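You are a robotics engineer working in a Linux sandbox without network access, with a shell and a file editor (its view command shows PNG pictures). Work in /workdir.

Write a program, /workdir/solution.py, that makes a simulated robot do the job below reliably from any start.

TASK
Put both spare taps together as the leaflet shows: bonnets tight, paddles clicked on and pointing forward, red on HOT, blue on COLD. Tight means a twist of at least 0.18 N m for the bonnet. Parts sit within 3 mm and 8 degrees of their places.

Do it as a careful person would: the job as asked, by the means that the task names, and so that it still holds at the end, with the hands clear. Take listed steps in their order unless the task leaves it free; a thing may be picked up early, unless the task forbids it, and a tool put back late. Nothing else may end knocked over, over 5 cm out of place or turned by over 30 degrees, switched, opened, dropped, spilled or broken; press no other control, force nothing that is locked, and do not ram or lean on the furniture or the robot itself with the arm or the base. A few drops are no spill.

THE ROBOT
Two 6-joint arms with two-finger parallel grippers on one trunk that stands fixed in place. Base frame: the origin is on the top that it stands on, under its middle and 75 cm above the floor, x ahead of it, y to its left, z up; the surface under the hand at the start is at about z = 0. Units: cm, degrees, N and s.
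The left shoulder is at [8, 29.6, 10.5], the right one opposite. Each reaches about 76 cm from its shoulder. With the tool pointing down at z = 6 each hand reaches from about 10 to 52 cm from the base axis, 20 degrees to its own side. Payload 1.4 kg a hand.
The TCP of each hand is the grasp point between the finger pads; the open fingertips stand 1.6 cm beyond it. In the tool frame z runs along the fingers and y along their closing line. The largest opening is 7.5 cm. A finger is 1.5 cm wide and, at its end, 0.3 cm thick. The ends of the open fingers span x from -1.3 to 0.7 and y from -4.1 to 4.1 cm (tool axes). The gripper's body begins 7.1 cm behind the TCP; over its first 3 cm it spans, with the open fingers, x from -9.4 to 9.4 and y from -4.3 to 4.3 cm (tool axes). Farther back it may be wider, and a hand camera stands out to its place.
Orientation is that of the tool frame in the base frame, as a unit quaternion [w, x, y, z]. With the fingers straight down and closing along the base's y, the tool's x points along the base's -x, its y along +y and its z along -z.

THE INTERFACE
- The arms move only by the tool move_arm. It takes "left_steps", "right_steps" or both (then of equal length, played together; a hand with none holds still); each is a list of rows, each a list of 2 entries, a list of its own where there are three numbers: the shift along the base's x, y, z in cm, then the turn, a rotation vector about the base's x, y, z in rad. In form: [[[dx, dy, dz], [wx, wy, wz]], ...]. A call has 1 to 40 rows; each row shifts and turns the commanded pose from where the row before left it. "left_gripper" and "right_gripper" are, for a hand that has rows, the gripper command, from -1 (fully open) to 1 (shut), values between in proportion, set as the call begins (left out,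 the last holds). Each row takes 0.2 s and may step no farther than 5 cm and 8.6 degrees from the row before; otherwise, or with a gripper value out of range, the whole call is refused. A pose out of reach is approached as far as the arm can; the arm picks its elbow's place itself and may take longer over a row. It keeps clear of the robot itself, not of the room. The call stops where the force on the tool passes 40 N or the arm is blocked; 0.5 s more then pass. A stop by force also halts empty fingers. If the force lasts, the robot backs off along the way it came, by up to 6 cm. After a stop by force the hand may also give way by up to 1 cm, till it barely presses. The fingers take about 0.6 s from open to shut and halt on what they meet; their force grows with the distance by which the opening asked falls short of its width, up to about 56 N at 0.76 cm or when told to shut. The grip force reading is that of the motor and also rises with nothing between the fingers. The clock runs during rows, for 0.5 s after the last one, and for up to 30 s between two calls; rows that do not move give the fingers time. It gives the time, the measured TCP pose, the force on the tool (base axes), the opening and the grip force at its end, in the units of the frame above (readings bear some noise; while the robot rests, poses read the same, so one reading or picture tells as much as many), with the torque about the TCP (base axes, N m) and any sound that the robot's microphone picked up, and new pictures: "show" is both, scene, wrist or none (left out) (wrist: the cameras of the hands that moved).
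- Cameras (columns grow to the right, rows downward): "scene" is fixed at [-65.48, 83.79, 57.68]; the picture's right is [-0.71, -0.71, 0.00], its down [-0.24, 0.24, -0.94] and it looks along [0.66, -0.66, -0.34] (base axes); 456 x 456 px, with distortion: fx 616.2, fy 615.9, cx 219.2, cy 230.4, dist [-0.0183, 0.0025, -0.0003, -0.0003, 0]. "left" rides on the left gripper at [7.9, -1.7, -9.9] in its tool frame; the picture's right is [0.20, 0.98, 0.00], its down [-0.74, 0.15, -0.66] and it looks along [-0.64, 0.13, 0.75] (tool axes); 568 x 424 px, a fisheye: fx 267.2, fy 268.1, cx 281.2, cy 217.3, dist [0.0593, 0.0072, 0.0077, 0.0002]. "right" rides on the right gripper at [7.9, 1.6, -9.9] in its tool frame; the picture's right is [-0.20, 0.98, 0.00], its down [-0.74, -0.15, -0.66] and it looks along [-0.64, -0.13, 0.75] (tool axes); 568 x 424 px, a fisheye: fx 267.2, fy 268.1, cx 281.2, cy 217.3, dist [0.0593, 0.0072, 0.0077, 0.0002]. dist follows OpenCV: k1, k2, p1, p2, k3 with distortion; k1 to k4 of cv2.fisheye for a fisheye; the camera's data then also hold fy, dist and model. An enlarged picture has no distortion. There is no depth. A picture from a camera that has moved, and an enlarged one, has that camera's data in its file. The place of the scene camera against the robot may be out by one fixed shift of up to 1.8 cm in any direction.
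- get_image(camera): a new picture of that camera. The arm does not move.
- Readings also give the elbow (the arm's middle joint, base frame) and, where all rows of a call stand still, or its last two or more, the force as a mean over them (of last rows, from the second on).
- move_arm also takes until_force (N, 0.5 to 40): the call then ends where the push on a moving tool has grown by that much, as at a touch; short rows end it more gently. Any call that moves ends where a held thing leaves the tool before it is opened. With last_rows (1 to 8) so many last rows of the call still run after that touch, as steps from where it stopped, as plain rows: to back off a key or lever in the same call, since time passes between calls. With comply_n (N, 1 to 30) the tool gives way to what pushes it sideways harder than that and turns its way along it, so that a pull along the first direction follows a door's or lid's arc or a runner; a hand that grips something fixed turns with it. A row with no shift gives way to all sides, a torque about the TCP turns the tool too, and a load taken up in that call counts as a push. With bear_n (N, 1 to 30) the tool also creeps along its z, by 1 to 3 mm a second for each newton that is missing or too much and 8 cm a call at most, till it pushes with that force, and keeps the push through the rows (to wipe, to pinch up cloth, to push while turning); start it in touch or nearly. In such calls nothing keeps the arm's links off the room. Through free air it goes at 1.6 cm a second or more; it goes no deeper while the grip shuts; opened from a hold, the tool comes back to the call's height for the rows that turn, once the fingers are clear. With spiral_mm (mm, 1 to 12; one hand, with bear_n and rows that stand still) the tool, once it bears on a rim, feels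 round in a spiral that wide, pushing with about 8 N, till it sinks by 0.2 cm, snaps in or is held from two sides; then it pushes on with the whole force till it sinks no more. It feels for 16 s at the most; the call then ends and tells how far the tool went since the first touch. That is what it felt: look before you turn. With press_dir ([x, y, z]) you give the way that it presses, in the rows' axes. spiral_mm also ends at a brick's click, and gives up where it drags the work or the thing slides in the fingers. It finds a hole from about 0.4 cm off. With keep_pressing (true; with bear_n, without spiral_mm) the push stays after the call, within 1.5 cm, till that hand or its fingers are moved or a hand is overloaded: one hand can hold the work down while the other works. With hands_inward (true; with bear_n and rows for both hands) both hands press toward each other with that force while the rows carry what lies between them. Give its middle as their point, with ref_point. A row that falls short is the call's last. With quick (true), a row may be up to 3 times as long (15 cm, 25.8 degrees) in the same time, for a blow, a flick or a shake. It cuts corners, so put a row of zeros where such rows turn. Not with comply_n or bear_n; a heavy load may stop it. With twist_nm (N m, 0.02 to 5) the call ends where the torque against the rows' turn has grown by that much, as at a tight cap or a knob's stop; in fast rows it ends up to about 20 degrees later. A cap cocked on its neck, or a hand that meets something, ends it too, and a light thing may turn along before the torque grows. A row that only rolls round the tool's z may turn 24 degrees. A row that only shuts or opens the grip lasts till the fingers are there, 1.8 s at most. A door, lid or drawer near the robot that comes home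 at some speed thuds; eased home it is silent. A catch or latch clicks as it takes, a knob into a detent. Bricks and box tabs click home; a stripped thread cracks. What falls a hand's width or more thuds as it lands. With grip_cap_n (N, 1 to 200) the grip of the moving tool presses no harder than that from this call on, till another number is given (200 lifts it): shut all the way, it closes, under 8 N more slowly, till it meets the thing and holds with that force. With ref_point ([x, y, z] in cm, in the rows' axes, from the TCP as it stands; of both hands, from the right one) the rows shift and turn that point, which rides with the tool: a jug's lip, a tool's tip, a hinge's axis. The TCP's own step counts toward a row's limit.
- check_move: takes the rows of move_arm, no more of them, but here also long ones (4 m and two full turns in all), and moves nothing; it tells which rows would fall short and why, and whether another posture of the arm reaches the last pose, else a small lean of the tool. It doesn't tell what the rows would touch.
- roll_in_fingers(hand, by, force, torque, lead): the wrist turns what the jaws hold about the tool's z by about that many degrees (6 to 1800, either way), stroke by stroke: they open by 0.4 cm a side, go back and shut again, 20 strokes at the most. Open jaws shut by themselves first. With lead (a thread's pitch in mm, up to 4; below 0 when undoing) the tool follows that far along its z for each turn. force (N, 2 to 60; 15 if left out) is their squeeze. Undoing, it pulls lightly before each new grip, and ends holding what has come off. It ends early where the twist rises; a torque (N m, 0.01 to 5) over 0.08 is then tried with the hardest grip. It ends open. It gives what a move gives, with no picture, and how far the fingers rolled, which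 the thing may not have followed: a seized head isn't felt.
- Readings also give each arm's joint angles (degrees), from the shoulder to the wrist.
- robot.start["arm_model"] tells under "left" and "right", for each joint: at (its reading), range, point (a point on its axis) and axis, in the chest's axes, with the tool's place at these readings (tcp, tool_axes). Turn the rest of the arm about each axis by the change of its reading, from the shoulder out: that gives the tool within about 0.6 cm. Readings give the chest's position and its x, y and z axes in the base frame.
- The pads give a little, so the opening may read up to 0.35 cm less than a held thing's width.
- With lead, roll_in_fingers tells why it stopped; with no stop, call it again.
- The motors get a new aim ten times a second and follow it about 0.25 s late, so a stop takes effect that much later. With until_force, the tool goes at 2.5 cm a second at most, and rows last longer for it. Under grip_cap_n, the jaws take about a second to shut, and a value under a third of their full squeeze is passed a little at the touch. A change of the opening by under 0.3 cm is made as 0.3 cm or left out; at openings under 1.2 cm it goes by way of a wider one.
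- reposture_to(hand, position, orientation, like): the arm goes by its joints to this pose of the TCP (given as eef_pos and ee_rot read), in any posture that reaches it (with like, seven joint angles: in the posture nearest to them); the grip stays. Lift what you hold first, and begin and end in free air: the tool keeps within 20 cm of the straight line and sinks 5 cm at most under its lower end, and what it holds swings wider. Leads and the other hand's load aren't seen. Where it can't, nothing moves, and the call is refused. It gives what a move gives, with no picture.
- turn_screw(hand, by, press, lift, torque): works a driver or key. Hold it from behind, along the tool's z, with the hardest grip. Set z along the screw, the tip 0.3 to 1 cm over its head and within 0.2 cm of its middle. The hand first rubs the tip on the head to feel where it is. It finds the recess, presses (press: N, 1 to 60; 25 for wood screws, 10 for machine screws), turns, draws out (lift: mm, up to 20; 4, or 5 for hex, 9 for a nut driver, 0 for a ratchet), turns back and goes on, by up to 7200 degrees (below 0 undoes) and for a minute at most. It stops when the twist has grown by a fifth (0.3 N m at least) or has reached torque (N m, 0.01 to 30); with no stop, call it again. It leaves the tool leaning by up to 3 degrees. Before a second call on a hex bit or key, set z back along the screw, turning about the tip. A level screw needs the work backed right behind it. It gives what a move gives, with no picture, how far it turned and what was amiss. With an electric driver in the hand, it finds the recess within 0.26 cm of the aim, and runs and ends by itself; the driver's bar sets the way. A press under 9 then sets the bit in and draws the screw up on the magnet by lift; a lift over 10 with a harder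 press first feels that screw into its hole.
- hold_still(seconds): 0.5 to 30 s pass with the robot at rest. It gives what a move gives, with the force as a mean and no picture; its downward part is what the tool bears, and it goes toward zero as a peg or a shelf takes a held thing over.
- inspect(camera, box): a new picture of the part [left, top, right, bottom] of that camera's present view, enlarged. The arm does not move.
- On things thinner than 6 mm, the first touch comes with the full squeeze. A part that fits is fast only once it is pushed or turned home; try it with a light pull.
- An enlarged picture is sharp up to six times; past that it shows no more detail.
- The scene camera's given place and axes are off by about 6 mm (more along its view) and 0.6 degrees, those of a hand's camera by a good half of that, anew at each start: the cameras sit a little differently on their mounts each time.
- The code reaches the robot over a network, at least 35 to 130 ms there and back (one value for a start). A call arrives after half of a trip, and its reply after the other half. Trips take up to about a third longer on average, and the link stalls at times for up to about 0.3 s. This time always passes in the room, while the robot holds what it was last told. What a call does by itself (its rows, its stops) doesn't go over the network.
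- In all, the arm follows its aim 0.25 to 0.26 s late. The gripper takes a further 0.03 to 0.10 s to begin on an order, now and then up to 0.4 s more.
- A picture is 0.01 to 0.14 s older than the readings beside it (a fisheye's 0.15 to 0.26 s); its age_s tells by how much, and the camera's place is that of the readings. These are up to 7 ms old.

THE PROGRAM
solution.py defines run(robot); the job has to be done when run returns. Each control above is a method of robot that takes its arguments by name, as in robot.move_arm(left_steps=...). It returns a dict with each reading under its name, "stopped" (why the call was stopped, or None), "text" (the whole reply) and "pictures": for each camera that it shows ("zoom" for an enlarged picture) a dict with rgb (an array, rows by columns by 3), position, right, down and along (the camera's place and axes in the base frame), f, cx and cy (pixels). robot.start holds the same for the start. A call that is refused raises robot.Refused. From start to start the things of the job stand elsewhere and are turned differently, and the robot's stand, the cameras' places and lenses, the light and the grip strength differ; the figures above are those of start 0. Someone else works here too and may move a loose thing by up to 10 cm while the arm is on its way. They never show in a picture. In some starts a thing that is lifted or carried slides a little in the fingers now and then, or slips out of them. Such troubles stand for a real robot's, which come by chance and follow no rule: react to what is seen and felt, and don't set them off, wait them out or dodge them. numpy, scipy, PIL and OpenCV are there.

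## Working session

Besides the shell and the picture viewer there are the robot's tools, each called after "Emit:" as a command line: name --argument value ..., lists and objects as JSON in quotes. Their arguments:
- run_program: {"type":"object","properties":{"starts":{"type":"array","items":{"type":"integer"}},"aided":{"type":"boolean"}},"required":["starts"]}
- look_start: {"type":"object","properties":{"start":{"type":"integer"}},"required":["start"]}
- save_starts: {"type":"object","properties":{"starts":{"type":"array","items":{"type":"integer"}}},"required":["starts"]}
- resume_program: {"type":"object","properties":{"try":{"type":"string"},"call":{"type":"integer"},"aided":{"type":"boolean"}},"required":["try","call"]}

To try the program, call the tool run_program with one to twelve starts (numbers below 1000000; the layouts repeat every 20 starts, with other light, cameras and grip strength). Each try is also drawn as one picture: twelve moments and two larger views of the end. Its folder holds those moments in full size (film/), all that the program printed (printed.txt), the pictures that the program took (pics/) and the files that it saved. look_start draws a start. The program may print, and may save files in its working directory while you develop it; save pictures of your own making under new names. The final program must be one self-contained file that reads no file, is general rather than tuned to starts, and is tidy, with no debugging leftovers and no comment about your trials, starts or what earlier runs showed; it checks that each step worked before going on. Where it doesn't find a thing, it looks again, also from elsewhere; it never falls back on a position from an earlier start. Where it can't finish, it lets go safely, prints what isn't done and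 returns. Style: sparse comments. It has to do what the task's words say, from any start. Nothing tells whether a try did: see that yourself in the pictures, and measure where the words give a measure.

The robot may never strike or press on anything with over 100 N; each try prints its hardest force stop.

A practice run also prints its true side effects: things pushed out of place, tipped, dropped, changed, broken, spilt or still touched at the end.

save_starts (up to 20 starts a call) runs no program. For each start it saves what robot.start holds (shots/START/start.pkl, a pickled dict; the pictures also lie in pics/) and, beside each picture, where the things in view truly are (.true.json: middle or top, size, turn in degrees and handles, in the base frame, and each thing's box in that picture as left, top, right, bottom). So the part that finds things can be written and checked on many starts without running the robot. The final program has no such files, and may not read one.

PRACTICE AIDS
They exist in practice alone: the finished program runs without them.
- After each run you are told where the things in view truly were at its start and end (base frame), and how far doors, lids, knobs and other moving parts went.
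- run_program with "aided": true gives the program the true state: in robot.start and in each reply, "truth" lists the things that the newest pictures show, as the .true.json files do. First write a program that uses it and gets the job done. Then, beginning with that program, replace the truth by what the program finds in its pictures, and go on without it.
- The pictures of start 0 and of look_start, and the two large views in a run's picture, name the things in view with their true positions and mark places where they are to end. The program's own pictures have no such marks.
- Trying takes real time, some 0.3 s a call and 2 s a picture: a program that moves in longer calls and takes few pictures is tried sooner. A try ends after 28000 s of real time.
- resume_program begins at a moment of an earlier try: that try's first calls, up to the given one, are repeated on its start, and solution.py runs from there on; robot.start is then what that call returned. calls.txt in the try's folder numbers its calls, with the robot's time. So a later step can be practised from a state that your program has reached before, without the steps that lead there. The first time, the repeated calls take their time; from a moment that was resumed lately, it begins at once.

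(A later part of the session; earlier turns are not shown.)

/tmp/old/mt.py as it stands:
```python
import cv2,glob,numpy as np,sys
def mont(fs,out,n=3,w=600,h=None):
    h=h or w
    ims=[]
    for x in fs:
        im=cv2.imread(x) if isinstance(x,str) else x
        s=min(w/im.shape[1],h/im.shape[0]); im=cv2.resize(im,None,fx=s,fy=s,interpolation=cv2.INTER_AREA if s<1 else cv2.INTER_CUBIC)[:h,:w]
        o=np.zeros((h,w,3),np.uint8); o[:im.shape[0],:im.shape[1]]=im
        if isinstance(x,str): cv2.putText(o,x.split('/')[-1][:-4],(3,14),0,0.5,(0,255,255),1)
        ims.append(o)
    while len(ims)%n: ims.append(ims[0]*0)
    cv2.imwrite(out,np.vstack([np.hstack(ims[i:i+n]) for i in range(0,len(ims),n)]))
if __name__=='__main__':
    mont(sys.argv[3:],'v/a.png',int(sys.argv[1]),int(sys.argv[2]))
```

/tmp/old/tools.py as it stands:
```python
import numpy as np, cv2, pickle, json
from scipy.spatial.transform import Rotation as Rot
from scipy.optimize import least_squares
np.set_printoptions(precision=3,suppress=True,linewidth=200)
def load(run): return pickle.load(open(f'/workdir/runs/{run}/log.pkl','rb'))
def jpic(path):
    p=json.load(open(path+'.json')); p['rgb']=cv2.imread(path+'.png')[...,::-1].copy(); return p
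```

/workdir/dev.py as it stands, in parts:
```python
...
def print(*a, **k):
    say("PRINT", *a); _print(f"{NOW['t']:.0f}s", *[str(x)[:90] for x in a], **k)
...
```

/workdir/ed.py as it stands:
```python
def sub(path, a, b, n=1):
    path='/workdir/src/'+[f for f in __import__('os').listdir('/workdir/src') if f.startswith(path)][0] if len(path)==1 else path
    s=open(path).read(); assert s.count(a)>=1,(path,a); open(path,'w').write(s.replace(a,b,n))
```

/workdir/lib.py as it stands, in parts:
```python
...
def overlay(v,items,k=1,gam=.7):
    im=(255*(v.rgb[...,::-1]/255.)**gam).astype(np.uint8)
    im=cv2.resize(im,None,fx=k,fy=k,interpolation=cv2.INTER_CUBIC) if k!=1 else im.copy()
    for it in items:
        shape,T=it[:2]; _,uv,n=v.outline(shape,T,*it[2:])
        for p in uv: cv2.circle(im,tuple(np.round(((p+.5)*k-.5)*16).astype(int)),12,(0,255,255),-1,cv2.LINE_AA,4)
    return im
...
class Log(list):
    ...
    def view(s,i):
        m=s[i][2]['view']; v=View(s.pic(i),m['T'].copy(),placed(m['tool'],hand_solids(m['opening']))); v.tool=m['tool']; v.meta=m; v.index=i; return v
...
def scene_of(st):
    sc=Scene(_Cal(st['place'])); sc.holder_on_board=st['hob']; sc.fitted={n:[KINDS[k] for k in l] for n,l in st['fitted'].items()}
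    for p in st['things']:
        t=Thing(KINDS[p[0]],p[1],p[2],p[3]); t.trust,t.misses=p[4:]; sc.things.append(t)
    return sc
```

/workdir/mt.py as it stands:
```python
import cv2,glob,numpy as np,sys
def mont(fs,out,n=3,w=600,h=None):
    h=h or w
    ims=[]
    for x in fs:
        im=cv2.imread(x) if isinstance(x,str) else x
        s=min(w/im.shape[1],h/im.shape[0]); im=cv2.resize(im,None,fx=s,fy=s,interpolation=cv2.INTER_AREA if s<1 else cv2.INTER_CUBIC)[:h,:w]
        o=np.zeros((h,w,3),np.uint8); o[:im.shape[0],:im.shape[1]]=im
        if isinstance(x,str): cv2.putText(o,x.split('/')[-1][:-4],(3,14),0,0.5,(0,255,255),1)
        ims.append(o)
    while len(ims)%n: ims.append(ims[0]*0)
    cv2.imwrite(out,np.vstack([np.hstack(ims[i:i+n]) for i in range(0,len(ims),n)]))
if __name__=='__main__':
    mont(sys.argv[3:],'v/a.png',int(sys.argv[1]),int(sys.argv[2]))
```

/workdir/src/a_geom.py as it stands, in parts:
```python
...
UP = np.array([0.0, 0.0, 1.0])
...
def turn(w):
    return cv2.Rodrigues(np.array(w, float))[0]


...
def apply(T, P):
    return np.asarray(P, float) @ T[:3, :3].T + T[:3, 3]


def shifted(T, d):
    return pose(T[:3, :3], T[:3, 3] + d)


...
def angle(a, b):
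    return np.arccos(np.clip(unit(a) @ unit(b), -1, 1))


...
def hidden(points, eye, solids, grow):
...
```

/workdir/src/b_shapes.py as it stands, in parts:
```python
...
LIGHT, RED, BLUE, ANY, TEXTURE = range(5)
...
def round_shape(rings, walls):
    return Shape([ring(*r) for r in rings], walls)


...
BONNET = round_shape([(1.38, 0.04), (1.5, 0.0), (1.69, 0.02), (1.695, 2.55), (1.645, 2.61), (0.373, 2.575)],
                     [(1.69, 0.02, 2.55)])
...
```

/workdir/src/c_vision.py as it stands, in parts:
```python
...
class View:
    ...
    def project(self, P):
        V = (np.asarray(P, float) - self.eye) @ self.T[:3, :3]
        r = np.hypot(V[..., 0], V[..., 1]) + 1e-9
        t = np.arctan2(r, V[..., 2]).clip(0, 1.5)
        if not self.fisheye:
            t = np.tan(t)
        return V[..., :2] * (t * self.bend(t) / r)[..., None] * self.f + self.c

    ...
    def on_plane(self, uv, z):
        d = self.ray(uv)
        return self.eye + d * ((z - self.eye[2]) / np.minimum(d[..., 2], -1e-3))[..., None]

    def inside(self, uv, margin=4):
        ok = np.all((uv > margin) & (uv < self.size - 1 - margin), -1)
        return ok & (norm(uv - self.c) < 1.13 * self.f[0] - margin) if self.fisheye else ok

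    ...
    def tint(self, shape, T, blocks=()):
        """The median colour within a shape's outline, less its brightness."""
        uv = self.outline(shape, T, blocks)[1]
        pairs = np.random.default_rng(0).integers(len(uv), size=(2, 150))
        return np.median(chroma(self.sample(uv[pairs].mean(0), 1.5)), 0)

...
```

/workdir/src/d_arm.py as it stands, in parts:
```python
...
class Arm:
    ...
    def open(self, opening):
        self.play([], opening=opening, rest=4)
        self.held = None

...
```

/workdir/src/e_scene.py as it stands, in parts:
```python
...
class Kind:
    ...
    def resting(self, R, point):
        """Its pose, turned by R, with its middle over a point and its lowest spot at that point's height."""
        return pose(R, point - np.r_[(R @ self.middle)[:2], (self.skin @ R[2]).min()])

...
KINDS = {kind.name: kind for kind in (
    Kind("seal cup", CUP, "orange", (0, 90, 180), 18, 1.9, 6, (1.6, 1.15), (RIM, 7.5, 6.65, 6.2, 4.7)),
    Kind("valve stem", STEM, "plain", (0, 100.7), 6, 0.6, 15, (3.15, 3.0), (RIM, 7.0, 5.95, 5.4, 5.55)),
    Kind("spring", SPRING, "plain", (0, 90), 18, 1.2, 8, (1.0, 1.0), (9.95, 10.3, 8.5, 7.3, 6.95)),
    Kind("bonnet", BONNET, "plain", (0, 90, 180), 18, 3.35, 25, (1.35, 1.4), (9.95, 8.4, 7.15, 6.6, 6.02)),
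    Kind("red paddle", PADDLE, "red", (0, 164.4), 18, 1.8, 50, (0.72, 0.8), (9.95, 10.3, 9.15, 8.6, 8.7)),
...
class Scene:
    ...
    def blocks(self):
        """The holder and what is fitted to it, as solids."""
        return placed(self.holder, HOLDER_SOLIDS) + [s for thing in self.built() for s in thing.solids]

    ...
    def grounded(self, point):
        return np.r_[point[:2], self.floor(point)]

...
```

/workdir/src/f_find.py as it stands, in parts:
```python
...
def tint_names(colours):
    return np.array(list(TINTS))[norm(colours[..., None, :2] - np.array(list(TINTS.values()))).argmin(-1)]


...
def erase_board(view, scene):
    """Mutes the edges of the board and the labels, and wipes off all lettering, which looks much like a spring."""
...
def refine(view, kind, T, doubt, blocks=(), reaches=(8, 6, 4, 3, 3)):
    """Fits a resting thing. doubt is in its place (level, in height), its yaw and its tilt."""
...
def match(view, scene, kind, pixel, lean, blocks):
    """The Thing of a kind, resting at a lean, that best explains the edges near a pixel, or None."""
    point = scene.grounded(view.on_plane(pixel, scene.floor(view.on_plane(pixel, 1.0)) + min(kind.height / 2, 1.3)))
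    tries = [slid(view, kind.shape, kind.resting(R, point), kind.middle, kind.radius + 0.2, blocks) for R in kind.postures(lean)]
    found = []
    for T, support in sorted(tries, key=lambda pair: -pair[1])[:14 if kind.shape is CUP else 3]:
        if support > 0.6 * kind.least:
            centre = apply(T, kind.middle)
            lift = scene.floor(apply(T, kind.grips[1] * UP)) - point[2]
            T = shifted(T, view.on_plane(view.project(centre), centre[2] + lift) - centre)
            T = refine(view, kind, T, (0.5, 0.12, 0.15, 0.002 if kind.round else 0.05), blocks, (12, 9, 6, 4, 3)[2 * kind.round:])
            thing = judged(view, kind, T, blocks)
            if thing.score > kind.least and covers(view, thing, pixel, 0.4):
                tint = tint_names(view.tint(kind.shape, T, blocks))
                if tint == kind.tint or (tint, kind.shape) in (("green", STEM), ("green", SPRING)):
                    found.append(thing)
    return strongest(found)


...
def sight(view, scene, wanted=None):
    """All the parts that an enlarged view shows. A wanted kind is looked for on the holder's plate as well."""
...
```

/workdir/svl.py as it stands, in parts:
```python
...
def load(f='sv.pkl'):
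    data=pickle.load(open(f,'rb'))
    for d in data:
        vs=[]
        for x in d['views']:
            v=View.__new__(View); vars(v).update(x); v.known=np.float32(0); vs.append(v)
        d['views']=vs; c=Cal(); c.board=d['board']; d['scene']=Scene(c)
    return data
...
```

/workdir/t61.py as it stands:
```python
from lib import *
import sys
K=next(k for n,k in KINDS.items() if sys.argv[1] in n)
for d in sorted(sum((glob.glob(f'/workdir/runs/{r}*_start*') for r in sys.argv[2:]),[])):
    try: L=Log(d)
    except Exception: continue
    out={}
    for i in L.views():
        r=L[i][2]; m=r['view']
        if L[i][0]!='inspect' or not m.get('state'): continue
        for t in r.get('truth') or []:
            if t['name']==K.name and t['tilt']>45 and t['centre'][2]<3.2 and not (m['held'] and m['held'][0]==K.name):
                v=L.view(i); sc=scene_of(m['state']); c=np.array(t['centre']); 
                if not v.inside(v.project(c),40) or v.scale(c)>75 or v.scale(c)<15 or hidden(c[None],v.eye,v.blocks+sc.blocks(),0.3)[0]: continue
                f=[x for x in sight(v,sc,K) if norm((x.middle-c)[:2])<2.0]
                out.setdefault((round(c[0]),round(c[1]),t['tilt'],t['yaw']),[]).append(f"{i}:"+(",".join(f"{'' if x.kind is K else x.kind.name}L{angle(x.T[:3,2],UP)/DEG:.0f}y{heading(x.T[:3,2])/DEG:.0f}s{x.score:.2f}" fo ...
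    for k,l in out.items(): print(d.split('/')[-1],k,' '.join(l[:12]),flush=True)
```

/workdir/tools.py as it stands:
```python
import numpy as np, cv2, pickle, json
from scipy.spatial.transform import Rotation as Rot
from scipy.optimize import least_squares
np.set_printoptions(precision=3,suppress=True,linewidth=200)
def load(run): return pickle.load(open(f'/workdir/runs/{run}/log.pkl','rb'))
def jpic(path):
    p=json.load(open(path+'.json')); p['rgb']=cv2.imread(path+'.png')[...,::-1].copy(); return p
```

```bash
cd /workdir && cat > t67.py <<'E'
from lib import *
import sys
np.set_printoptions(precision=2,suppress=True,linewidth=200)
K=KINDS['bonnet']; L=Log('025_start270')
_m=match
def match(view,scene,kind,pixel,lean,blocks):
    r=_m(view,scene,kind,pixel,lean,blocks)
    if kind is K: print('   ',pixel.round(),round(lean,1),r and (r.middle,round(r.score,2),round(r.evidence)))
    return r
_j=judged
def judged(view,kind,T,blocks):
    r=_j(view,kind,T,blocks)
    if kind is K: print('      j',r.middle,round(r.score,2),round(r.evidence),view.tint(kind.shape,T,blocks),tint_names(view.tint(kind.shape,T,blocks)))
    return r
for a in (359,482,631):
    v=L.view(a); sc=scene_of(v.meta['state'])
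    exec(open('src/f_find.py').read().split('def sight')[1].split('def relocate')[0].join(['def sight','']))
    print(a,[(t.kind.name,t.score) for t in sight(v,sc,K)])
E
timeout 200 python3 t67.py 2>&1 | head -60; cat /tmp/t13.txt | cut -c1-420; ps aux | grep t13
```

```text
    [314. 405.] 0.0 (array([ 34.69, -10.69,   1.84]), np.float64(0.74), 59)
    [314. 405.] 3.1 None
359 [('bonnet', np.float64(0.7412174002664224))]
    [311. 282.] 0.0 (array([ 32.15, -15.96,   1.84]), np.float64(0.8), 67)
    [311. 282.] 3.1 (array([ 32.39, -15.96,   1.57]), np.float64(0.67), 63)
482 [('bonnet', np.float64(0.8045827633811029))]
    [321. 286.] 0.0 (array([ 36.26, -19.93,   1.8 ]), np.float64(0.67), 47)
    [321. 286.] 3.1 None
    [321. 286.] 1.6 None
631 [('bonnet', np.float64(0.6685613446804994))]
agent    10293  0.0  0.0   7696  3252 ?        S    20:25   0:00 timeout 550 python3 t13.py
agent    10327  0.0  0.0   4320  2644 ?        S    20:25   0:00 grep t13
```

```bash
cd /workdir && cat > t67.py <<'E'
import lib
from lib import *
import sys
np.set_printoptions(precision=2,suppress=True,linewidth=200)
K=KINDS['bonnet']; L=Log('025_start270')
_j=judged; _s=slid
def judged(view,kind,T,blocks):
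    r=_j(view,kind,T,blocks)
    if kind is K: print('      j',round(angle(T[:3,2],UP)),r.middle,round(r.score,2),round(r.evidence),tint_names(view.tint(kind.shape,T,blocks)))
    return r
def slid(view,shape,T,middle,*a):
    r=_s(view,shape,T,middle,*a)
    if shape is BONNET and abs(T[2,2])>.9: print('      s',round(angle(T[:3,2],UP)),apply(T,middle),apply(r[0],middle),round(r[1],2))
    return r
lib.judged=judged; lib.slid=slid
for a in (359,482,631):
    v=L.view(a); sc=scene_of(v.meta['state'])
    print(a,[(t.kind.name,t.score) for t in sight(v,sc,K)])
E
timeout 200 python3 t67.py 2>&1 | head -60; cat /tmp/t13.txt | cut -c1-420
```

```text
      s 0 [ 37.38 -11.07   1.8 ] [ 34.6  -10.69   1.8 ] 0.63
      j 0 [ 34.69 -10.69   1.84] 0.74 59 plain
      s 3 [ 37.38 -11.07   1.8 ] [ 34.42 -10.57   1.81] 0.53
      j 3 [ 34.49 -10.63   1.68] 0.43 6 plain
359 [('bonnet', np.float64(0.7412174002664224))]
      s 0 [ 31.35 -15.25   1.8 ] [ 32.11 -15.99   1.8 ] 0.69
      j 0 [ 32.15 -15.96   1.84] 0.8 67 plain
      s 3 [ 31.35 -15.25   1.8 ] [ 32.28 -16.03   1.8 ] 0.72
      j 3 [ 32.39 -15.96   1.57] 0.67 63 plain
482 [('bonnet', np.float64(0.8045827633811029))]
      s 0 [ 35.42 -19.17   1.8 ] [ 36.27 -19.97   1.8 ] 0.62
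      j 0 [ 36.26 -19.93   1.8 ] 0.67 47 plain
      s 3 [ 35.42 -19.17   1.8 ] [ 36.37 -19.95   1.8 ] 0.7
      j 3 [ 36.3  -19.97   1.9 ] 0.45 12 plain
      j 2 [ 35.86 -20.18   2.31] 0.26 -12 plain
      j 2 [ 35.71 -19.92   2.21] 0.4 0 plain
      j 2 [ 35.82 -20.19   2.35] 0.26 -14 plain
631 [('bonnet', np.float64(0.6685613446804994))]
```

```bash
cd /workdir && python3 - <<'E'
from ed import sub
sub('f','''            T = shifted(T, view.on_plane(view.project(centre), centre[2] + lift) - centre)
''','''            T = shifted(T, view.on_plane(view.project(centre), centre[2] + lift) - centre)
            T = slid(view, kind.shape, T, kind.middle, 0.3, blocks)[0]
''')
E
timeout 200 python3 t67.py 2>&1 | head -60; sleep 100; cat /tmp/t13.txt | cut -c1-420
```

```text
      s 0 [ 37.38 -11.07   1.8 ] [ 34.6  -10.69   1.8 ] 0.63
      s 0 [ 34.6  -10.69   1.8 ] [ 34.76 -10.71   1.8 ] 0.81
      j 0 [ 34.7  -10.7    1.83] 0.74 59 plain
      s 3 [ 37.38 -11.07   1.8 ] [ 34.42 -10.57   1.81] 0.53
      s 3 [ 34.42 -10.57   1.8 ] [ 34.75 -10.75   1.81] 0.85
      j 3 [ 34.71 -10.7    1.78] 0.82 94 plain
359 [('bonnet', np.float64(0.8243722905371054))]
      s 0 [ 31.35 -15.25   1.8 ] [ 32.11 -15.99   1.8 ] 0.69
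      s 0 [ 32.11 -15.99   1.8 ] [ 32.22 -15.94   1.8 ] 0.85
      j 0 [ 32.15 -15.96   1.84] 0.8 67 plain
      s 3 [ 31.35 -15.25   1.8 ] [ 32.28 -16.03   1.8 ] 0.72
      s 3 [ 32.28 -16.03   1.81] [ 32.11 -15.95   1.8 ] 0.9
      j 3 [ 32.16 -15.96   1.78] 0.84 101 plain
482 [('bonnet', np.float64(0.8422579349826672))]
      s 0 [ 35.42 -19.17   1.8 ] [ 36.27 -19.97   1.8 ] 0.62
      s 0 [ 36.27 -19.97   1.8 ] [ 36.26 -19.92   1.8 ] 0.74
      j 0 [ 36.26 -19.93   1.8 ] 0.67 47 plain
      s 3 [ 35.42 -19.17   1.8 ] [ 36.37 -19.95   1.8 ] 0.7
      s 3 [ 36.37 -19.95   1.8 ] [ 36.16 -19.93   1.8 ] 0.84
      j 3 [ 36.26 -19.93   1.75] 0.74 80 plain
631 [('bonnet', np.float64(0.7409209657261365))]
20 seeds 0 t 13 seal 0.72/43 0.64/33; seal 0.84/63 0.82/61 0.87/71; valv 0.73/27 0.82/31; valv 0.69/23 0.68/14; spri 0.32/10L90 0.31/10L90e0.4 0.29/9L90 0.30/9L90; spri 0.41/15 0.35/12L90e0.7; bonn 0.78/43 0.70/66L180 0.87/76 0.89/79; bonn 0.86/73 0.77/56 0.85/76; red  0.84/91 0.78/82 0.80/87; blue 0.74/63 0.79/73 0.78/68 0.78/68
   FP bonnet0.57/25L90
23 seeds 0 t 14 seal 0.77/52 0.68/36 0.80/50; seal 0.85/69 0.69/41; valv 0.63/24; valv 0.87/39 0.84/35 0.80/30 0.85/39; spri 0.73/27 0.49/20 0.47/19; spri 0.69/26e0.4 0.61/25 0.54/23 0.51/22 0.54/23 0.66/25; bonn 0.89/82; bonn 0.89/72 0.90/76 0.88/73 0.90/82 0.92/78; red  0.89/96 0.88/97 0.83/88 0.83/87; blue 0.80/78
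   FP spring0.32/9L0
32 seeds 0 t 11 seal 0.88/70 0.85/62 0.80/50; seal 0.83/58 0.80/59 0.79/52; valv 0.85/37 0.86/36 0.85/34; valv 0.80/30 0.67/20 0.69/22 0.82/35 0.81/38; spri 0.58/21 0.52/21; spri 0.64/26 0.58/23 0.60/23 0.51/20; bonn 0.80/43 0.84/64; bonn 0.86/73 0.86/74 0.87/75 0.83/68; red  0.84/88 0.78/78 0.80/80 0.76/49 0.79/74 0.79/70; blue 0.83/92 0.83/66 0.88/73 0.82/88
   FP 
34 seeds 0 t 11 seal 0.81/58 0.83/67 0.86/64; seal 0.66/26 0.80/58 0.84/67 0.79/59; valv 0.62/19e0.5 0.69/22 0.64/21; valv 0.80/32 0.77/18 0.79/34 0.77/33; spri 0.42/17 0.45/14 0.36/12; spri 0.71/27 0.63/26; bonn 0.84/69 0.81/67; bonn 0.84/72 0.79/49 0.60/30L180 0.78/59; red  0.82/82 0.76/49 0.78/77; blue 0.72/68e0.4 0.85/88 0.74/42
   FP bonnet0.56/14L90
38 seeds 0 t 10 seal 0.77/49 0.76/31 0.75/47; seal 0.84/67 0.83/59; valv 0.74/30 0.82/33 0.81/32; valv 0.82/24 0.87/36 0.85/35; spri 0.43/17 0.46/17; spri 0.50/19; bonn 0.75/58 0.75/59 0.81/70 0.78/57; bonn 0.88/48 0.86/78 0.86/67; red  0.84/84 0.83/80; blue 0.60/32L10e0.5 0.64/41L10 0.71/59L10 0.75/65L10
   FP 
39 seeds 0 t 10 seal 0.68/38 0.84/61; seal 0.69/41 0.79/53; valv 0.81/39 0.78/20 0.79/34e0.7; valv 0.77/35 0.78/27 0.73/32; spri 0.93/24 0.95/26 0.72/29 0.74/29e0.5; spri 0.91/32 0.91/28 0.75/32; bonn 0.87/79 0.87/71e0.7; bonn 0.87/44 0.89/77 0.85/64 0.89/80; red  0.85/97 0.83/92 0.86/87; blue 0.85/93
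   FP 
```

```bash
cd /workdir && (timeout 550 python3 t13.py > /tmp/t13.txt 2>&1 &) ; timeout 550 python3 t61.py bonnet 02 2>&1 | cut -c1-260; sleep 60; cat /tmp/t13.txt | cut -c1-420; cat svl.py; ls *.pkl
```

```text
025_start270 (35, -10, 180, -26.0) 359:L180y-22s0.82
025_start270 (18, -11, 180, 30.0) 424:L180y88s0.83
025_start270 (32, -15, 180, -59.0) 482:L180y23s0.84
025_start270 (32, -15, 180, -60.0) 561:L180y-1s0.88 564:L180y57s0.82
025_start270 (36, -19, 180, -69.0) 631:L180y27s0.74
from lib import *
np.set_printoptions(precision=2,suppress=True,linewidth=200)
class Cal: pass
def load(f='sv.pkl'):
    data=pickle.load(open(f,'rb'))
    for d in data:
        vs=[]
        for x in d['views']:
            v=View.__new__(View); vars(v).update(x); v.known=np.float32(0); vs.append(v)
        d['views']=vs; c=Cal(); c.board=d['board']; d['scene']=Scene(c)
    return data
def true_pose(k,c,t,board):
    K=KINDS[k]; R=turn((t['yaw']-90)*DEG*UP+heading(board[:3,0])*UP) if not K.round else np.eye(3)
    if t['tilt']>45: R=turn([-np.pi/2,0,0])
    return pose(R,c-R@([2.05,0,.8] if not K.round else [0,0,K.height/2]))
stem.pkl
sv.pkl
```

```bash
cd /workdir && sleep 30; cat /tmp/t13.txt | cut -c1-420
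```

```text
20 seeds 0 t 18 seal 0.72/44 0.64/33; seal 0.84/63 0.82/61 0.87/71; valv 0.73/27 0.82/31; valv 0.69/23 0.68/14; spri 0.32/10L90 0.31/9L90e0.5 0.29/9L90 0.30/9L90; spri 0.40/14 0.35/12L90e0.7; bonn 0.78/43 0.69/64L180 0.87/76 0.89/77; bonn 0.86/74 0.77/57 0.86/75; red  0.84/89 0.79/82 0.80/87; blue 0.74/63 0.79/72 0.78/69 0.78/68
   FP bonnet0.56/22L90
23 seeds 0 t 15 seal 0.77/52 0.68/37 0.80/51; seal 0.85/69 0.69/41; valv 0.63/24; valv 0.87/39 0.84/35 0.80/30 0.85/39; spri 0.73/27 0.49/20 0.47/19; spri 0.69/26e0.4 0.61/25 0.54/23 0.51/22 0.54/23 0.66/25; bonn 0.89/82; bonn 0.89/72 0.90/76 0.88/69 0.90/82 0.92/78; red  0.89/96 0.88/98 0.83/87 0.83/87; blue 0.80/78
   FP spring0.32/9L0
32 seeds 0 t 15 seal 0.88/70 0.85/62 0.80/51; seal 0.83/58 0.80/59 0.79/52; valv 0.85/37 0.86/36 0.85/34; valv 0.80/30 0.67/20 0.69/22 0.82/35 0.81/38; spri 0.58/21 0.52/21; spri 0.64/26 0.58/23 0.60/23 0.51/20; bonn 0.80/43 0.84/64; bonn 0.86/74 0.86/74 0.87/75 0.83/68; red  0.84/87 0.78/78 0.80/80 0.76/49 0.79/74 0.79/70; blue 0.83/92 0.83/67 0.88/73 0.82/88
   FP 
34 seeds 0 t 12 seal 0.81/58 0.83/67 0.86/64; seal 0.66/25 0.80/58 0.84/67 0.79/59; valv 0.62/19e0.5 0.69/22 0.64/21; valv 0.80/32 0.77/18 0.79/35 0.77/33; spri 0.42/17 0.45/14 0.36/12; spri 0.71/27 0.63/26; bonn 0.84/69 0.81/67; bonn 0.84/71 0.79/49 0.71/36 0.78/58; red  0.82/82 0.75/49 0.78/77; blue 0.72/68e0.4 0.84/86 0.74/42
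   FP bonnet0.56/14L90
38 seeds 0 t 10 seal 0.77/49 0.76/31 0.75/47; seal 0.84/67 0.83/59; valv 0.74/30 0.82/33 0.81/32; valv 0.82/24 0.87/36 0.85/35; spri 0.43/17 0.46/17; spri 0.50/19; bonn 0.75/58 0.75/59 0.81/70 0.78/57; bonn 0.88/49 0.86/77 0.86/67; red  0.84/84 0.83/80; blue 0.60/32L10e0.5 0.64/41L10 0.71/60L10 0.75/65L10
   FP 
39 seeds 0 t 13 seal 0.68/38 0.84/61; seal 0.69/41 0.79/54; valv 0.81/39 0.78/20 0.79/34e0.7; valv 0.77/35 0.78/27 0.73/32; spri 0.93/24 0.95/26 0.72/28 0.74/29e0.5; spri 0.91/32 0.91/28 0.75/32; bonn 0.87/78 0.87/71e0.7; bonn 0.87/44 0.89/75 0.85/64 0.89/80; red  0.85/97 0.83/93 0.86/87; blue 0.85/92
   FP 
```

```bash
cd /workdir && cat > t68.py <<'E'
import lib
from svl import *
K=KINDS['bonnet']
_j=judged; _s=slid; seen=[]
def judged(view,kind,T,blocks):
    r=_j(view,kind,T,blocks)
    if kind is K and r.score>.45: print('      j',round(angle(T[:3,2],UP)),r.middle,round(r.score,2),round(r.evidence),tint_names(view.tint(kind.shape,T,blocks))); seen.append((view,T))
    return r
lib.judged=judged
d=load()[0]; ims=[]
for v in d['views']:
    seen.clear(); f=sight(v,d['scene'])
    if any(t.kind is K and t.T[2,2]<.5 for t in f):
        print('^^^')
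        for vv,T in seen:
            u,w=v.project(apply(T,K.middle)).astype(int).clip(0,567)
            ims.append(cv2.copyMakeBorder(overlay(v,[(K.shape,T)],3),210,210,210,210,0)[3*w:3*w+420,3*u:3*u+420])
mont(ims,'v/a.png',4,360)
E
rm -f v/a.png; timeout 200 python3 t68.py
```

```text
      j 0 [33.04 16.75  1.83] 0.78 43 plain
      j 3 [32.99 16.77  1.82] 0.65 43 plain
      j 0 [33.   16.8   1.88] 0.82 63 plain
      j 3 [32.96 16.81  1.87] 0.69 64 plain
      j 2 [32.79 16.93  2.22] 0.46 7 plain
      j 2 [32.71 16.56  2.2 ] 0.5 12 plain
      j 2 [14.42 27.45  1.69] 0.6 13 plain
      j 2 [14.54 29.01  1.69] 0.55 10 plain
      j 2 [14.53 28.86  1.69] 0.54 9 plain
^^^
      j 0 [32.86 16.74  1.81] 0.87 76 plain
      j 3 [32.82 16.76  1.81] 0.72 68 plain
      j 2 [18.6  32.2   1.76] 0.56 22 plain
      j 2 [18.57 32.23  1.72] 0.54 21 plain
      j 2 [14.55 28.07  1.69] 0.5 8 plain
      j 2 [14.55 28.11  1.69] 0.52 10 plain
^^^
      j 0 [32.9  16.72  1.73] 0.89 77 plain
      j 3 [32.88 16.74  1.73] 0.66 48 plain
      j 2 [37.  30.   2.2] 0.47 8 green
      j 0 [ 29.74 -13.34   1.88] 0.86 74 plain
      j 3 [ 29.73 -13.36   1.87] 0.6 40 plain
      j 2 [ 14.59 -25.93   1.71] 0.55 11 plain
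      j 0 [ 29.89 -13.31   1.92] 0.77 57 plain
      j 3 [ 29.86 -13.31   1.9 ] 0.57 35 plain
      j 2 [ 45.58 -33.41   1.68] 0.46 3 plain
      j 2 [ 16.05 -16.15   2.19] 0.45 3 green
      j 0 [ 29.8  -13.26   1.91] 0.86 75 plain
      j 3 [ 29.77 -13.25   1.89] 0.6 49 plain
      j 2 [ 45.47 -20.28   1.67] 0.79 15 plain
      j 2 [ 45.49 -20.16   1.67] 0.78 11 plain
      j 2 [ 45.31 -23.     1.66] 0.47 5 plain
```

```bash
cd /workdir && cat > t66.py <<'E'
from svl import *
import sys
K=KINDS['bonnet']
L=Log('025_start270'); V=[]
for a in (330,332,257,258,260,356,359,360,364,424,425,429,482,483,487,561,564,631):
    v=L.view(a); sc=scene_of(v.meta['state']); erase_board(v,sc)
    T0=[T for n,T in v.meta['drawn'] if n=='bonnet']
    if T0: V.append((v,sc.grounded(apply(T0[0],K.middle)),a>340,[]))
for d in load():
    for v in d['views']:
        for k,c,t in d['things']:
            if k=='bonnet' and v.inside(v.project(c),10) and not hidden(c[None],v.eye,v.blocks+d['scene'].blocks(),0.0)[0]: V.append((v,d['scene'].grounded(c),False,d['scene'].blocks()))
base=[(1.69, 0.02), (1.695, 2.55), (1.645, 2.61), (0.373, 2.575)]; W=[(1.69, 0.02, 2.55)]
for name,S in (('a',round_shape([(1.38,.04),(1.5,0)]+base,W)),
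   ('tex',round_shape([(1.38,.04),(.373,2.575,.06,TEXTURE)]+base,W)),
   ('any',round_shape([(1.38,.04),(.373,2.575,.06)]+base,W)),
   ('tex15',round_shape([(1.38,.04),(1.5,0),(.373,2.575,.05,TEXTURE)]+base,W)),
   ):
    K.shape=S; o={True:[],False:[]}
    for v,c,inverted,bl in V:
        r=[]
        for lean in (0,np.pi):
            T=K.resting(turn([0,lean,0]),c)
            T=slid(v,K.shape,T,K.middle,0.6,bl)[0]; T=slid(v,K.shape,T,K.middle,0.3,bl)[0]; T=refine(v,K,T,(0.5,0.12,0.15,0.002),bl,(6,4,3)); t=judged(v,K,T,bl); r.append(t)
        if inverted: r=r[::-1]
        if max(x.score for x in r)>.55: o[inverted].append((r[0].score,r[0].score-r[1].score,r[1].evidence/r[0].evidence))
    for k,l in o.items(): l=np.array(l); print(name,k,len(l),'score min/med',l[:,0].min().round(2),np.median(l[:,0]).round(2),'dscore',np.sort(l[:,1])[:4],'ratio',np.sort(l[:,2])[-4:])
E
timeout 500 python3 t66.py
```

```text
a True 13 score min/med 0.74 0.81 dscore [0.01 0.01 0.03 0.03] ratio [0.7  0.72 0.75 0.79]
a False 43 score min/med 0.71 0.86 dscore [0.11 0.12 0.13 0.14] ratio [0.86 0.91 0.98 1.07]
tex True 13 score min/med 0.77 0.83 dscore [0.14 0.14 0.15 0.15] ratio [0.63 0.64 0.65 0.65]
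tex False 43 score min/med 0.7 0.85 dscore [0.05 0.13 0.14 0.15] ratio [0.71 0.71 0.78 0.9 ]
any True 13 score min/med 0.77 0.83 dscore [0.13 0.14 0.14 0.15] ratio [0.64 0.65 0.66 0.68]
any False 43 score min/med 0.74 0.87 dscore [0.06 0.16 0.18 0.18] ratio [0.67 0.67 0.7  0.88]
tex15 True 13 score min/med 0.74 0.81 dscore [0.12 0.12 0.14 0.14] ratio [0.5  0.51 0.52 0.55]
tex15 False 43 score min/med 0.7 0.85 dscore [0.11 0.11 0.12 0.14] ratio [0.84 0.91 0.99 1.06]
```

```bash
cd /workdir && python3 - <<'E'
from ed import sub
sub('b','BONNET = round_shape([(1.38, 0.04), (1.5, 0.0), (1.69, 0.02), (1.695, 2.55), (1.645, 2.61), (0.373, 2.575)],',
'BONNET = round_shape([(1.38, 0.04), (1.69, 0.02), (1.695, 2.55), (1.645, 2.61), (0.373, 2.575), (0.373, 2.575, 0.06, TEXTURE)],')
E
(timeout 550 python3 t13.py > /tmp/t13.txt 2>&1 &) ; timeout 550 python3 t61.py bonnet 02 2>&1 | cut -c1-260; for l in 0 2 12 14 18; do timeout 100 python3 t51.py $l bonnet 2 4; done; cat /tmp/t13.txt | cut -c1-420 | grep -o "bonn.*; red\|FP.*"
```

```text
025_start270 (35, -10, 180, -26.0) 359:L180y-20s0.84
025_start270 (18, -11, 180, 30.0) 424:L180y83s0.83
025_start270 (32, -15, 180, -59.0) 482:L180y15s0.88
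025_start270 (32, -15, 180, -60.0) 561:L180y-4s0.92 564:L180y30s0.82
025_start270 (36, -19, 180, -69.0) 631:L180y16s0.77
0 [ 30. -10.] -165 COLD 12.1 R(r30 ro31 p46)>R(r23 ro91 p-31) 5.0 R(r23 ro-85 p-31)>R(r26 ro-7 p49) 0.6 R(r27 ro0 p-0)>R(r35 ro0 p-0) COLD 61s
2 [ 21. -18.] 113 COLD 11.4 R(r19 ro-31 p46)>R(r23 ro-85 p-31) 4.5 R(r23 ro91 p-31)>R(r24 ro-10 p49) 0.0 R(r25 ro0 p-0)>R(r28 ro0 p-0) COLD 77s
12 [21. 19.] -112 HOT 10.8 L(r19 ro15 p-31)>L(r34 ro88 p49) 4.7 L(r34 ro85 p-31)>L(r32 ro8 p49) 0.1 R(r32 ro0 p-0)>R(r31 ro-0 p-0) HOT 39s
12 [ 19. -20.] -97 COLD 11.8 R(r17 ro74 p-31)>R(r32 ro-38 p49) 5.5 L(r32 ro96 p-31)>L(r32 ro8 p49) 0.1 R(r32 ro0 p-0)>R(r25 ro-0 p-0) COLD 39s
14 [ 34. -11.] 17 HOT 11.5 R(r34 ro74 p-31)>R(r26 ro-53 p49) 4.4 R(r27 ro-51 p-31)>R(r23 ro2 p49) 0.0 R(r24 ro0 p-0)>R(r25 ro0 p-0) HOT 39s
14 [32. -6.] -12 HOT 10.9 R(r36 ro74 p-31)>R(r26 ro-53 p49) 4.4 R(r27 ro-51 p-31)>R(r23 ro2 p49) 0.0 R(r24 ro0 p-0)>R(r25 ro0 p-0) HOT 40s
18 [24. 29.] -79 HOT 11.9 L(r18 ro-46 p46)>L(r22 ro97 p-31) 4.3 L(r22 ro-80 p-31)>L(r22 ro3 p49) 0.0 L(r23 ro0 p-0)>L(r26 ro-0 p-0) HOT 41s
18 [17. 46.] 23 HOT 10.4 L(r20 ro0 p-31)>L(r33 ro39 p49) 5.0 R(r32 ro-95 p-31)>R(r31 ro-7 p49) 0.2 L(r33 ro0 p-0)>L(r26 ro-0 p-0) HOT 38s
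bonn 0.77/42 0.80/61 0.86/74 0.88/77; bonn 0.86/74 0.77/56 0.86/78; red
FP 
bonn 0.89/84; bonn 0.89/74 0.89/78 0.88/72 0.89/81 0.90/77; red
FP spring0.32/9L0
bonn 0.80/46 0.84/65; bonn 0.86/75 0.86/76 0.86/76 0.83/68; red
FP 
bonn 0.83/69 0.81/67; bonn 0.84/73 0.79/50 0.71/36 0.77/58; red
FP 
bonn 0.75/59 0.76/62 0.80/70 0.77/57; bonn 0.87/49 0.86/80 0.85/68; red
FP 
bonn 0.87/80 0.87/71e0.7; bonn 0.87/45 0.88/76 0.85/65 0.88/79; red
FP 
```

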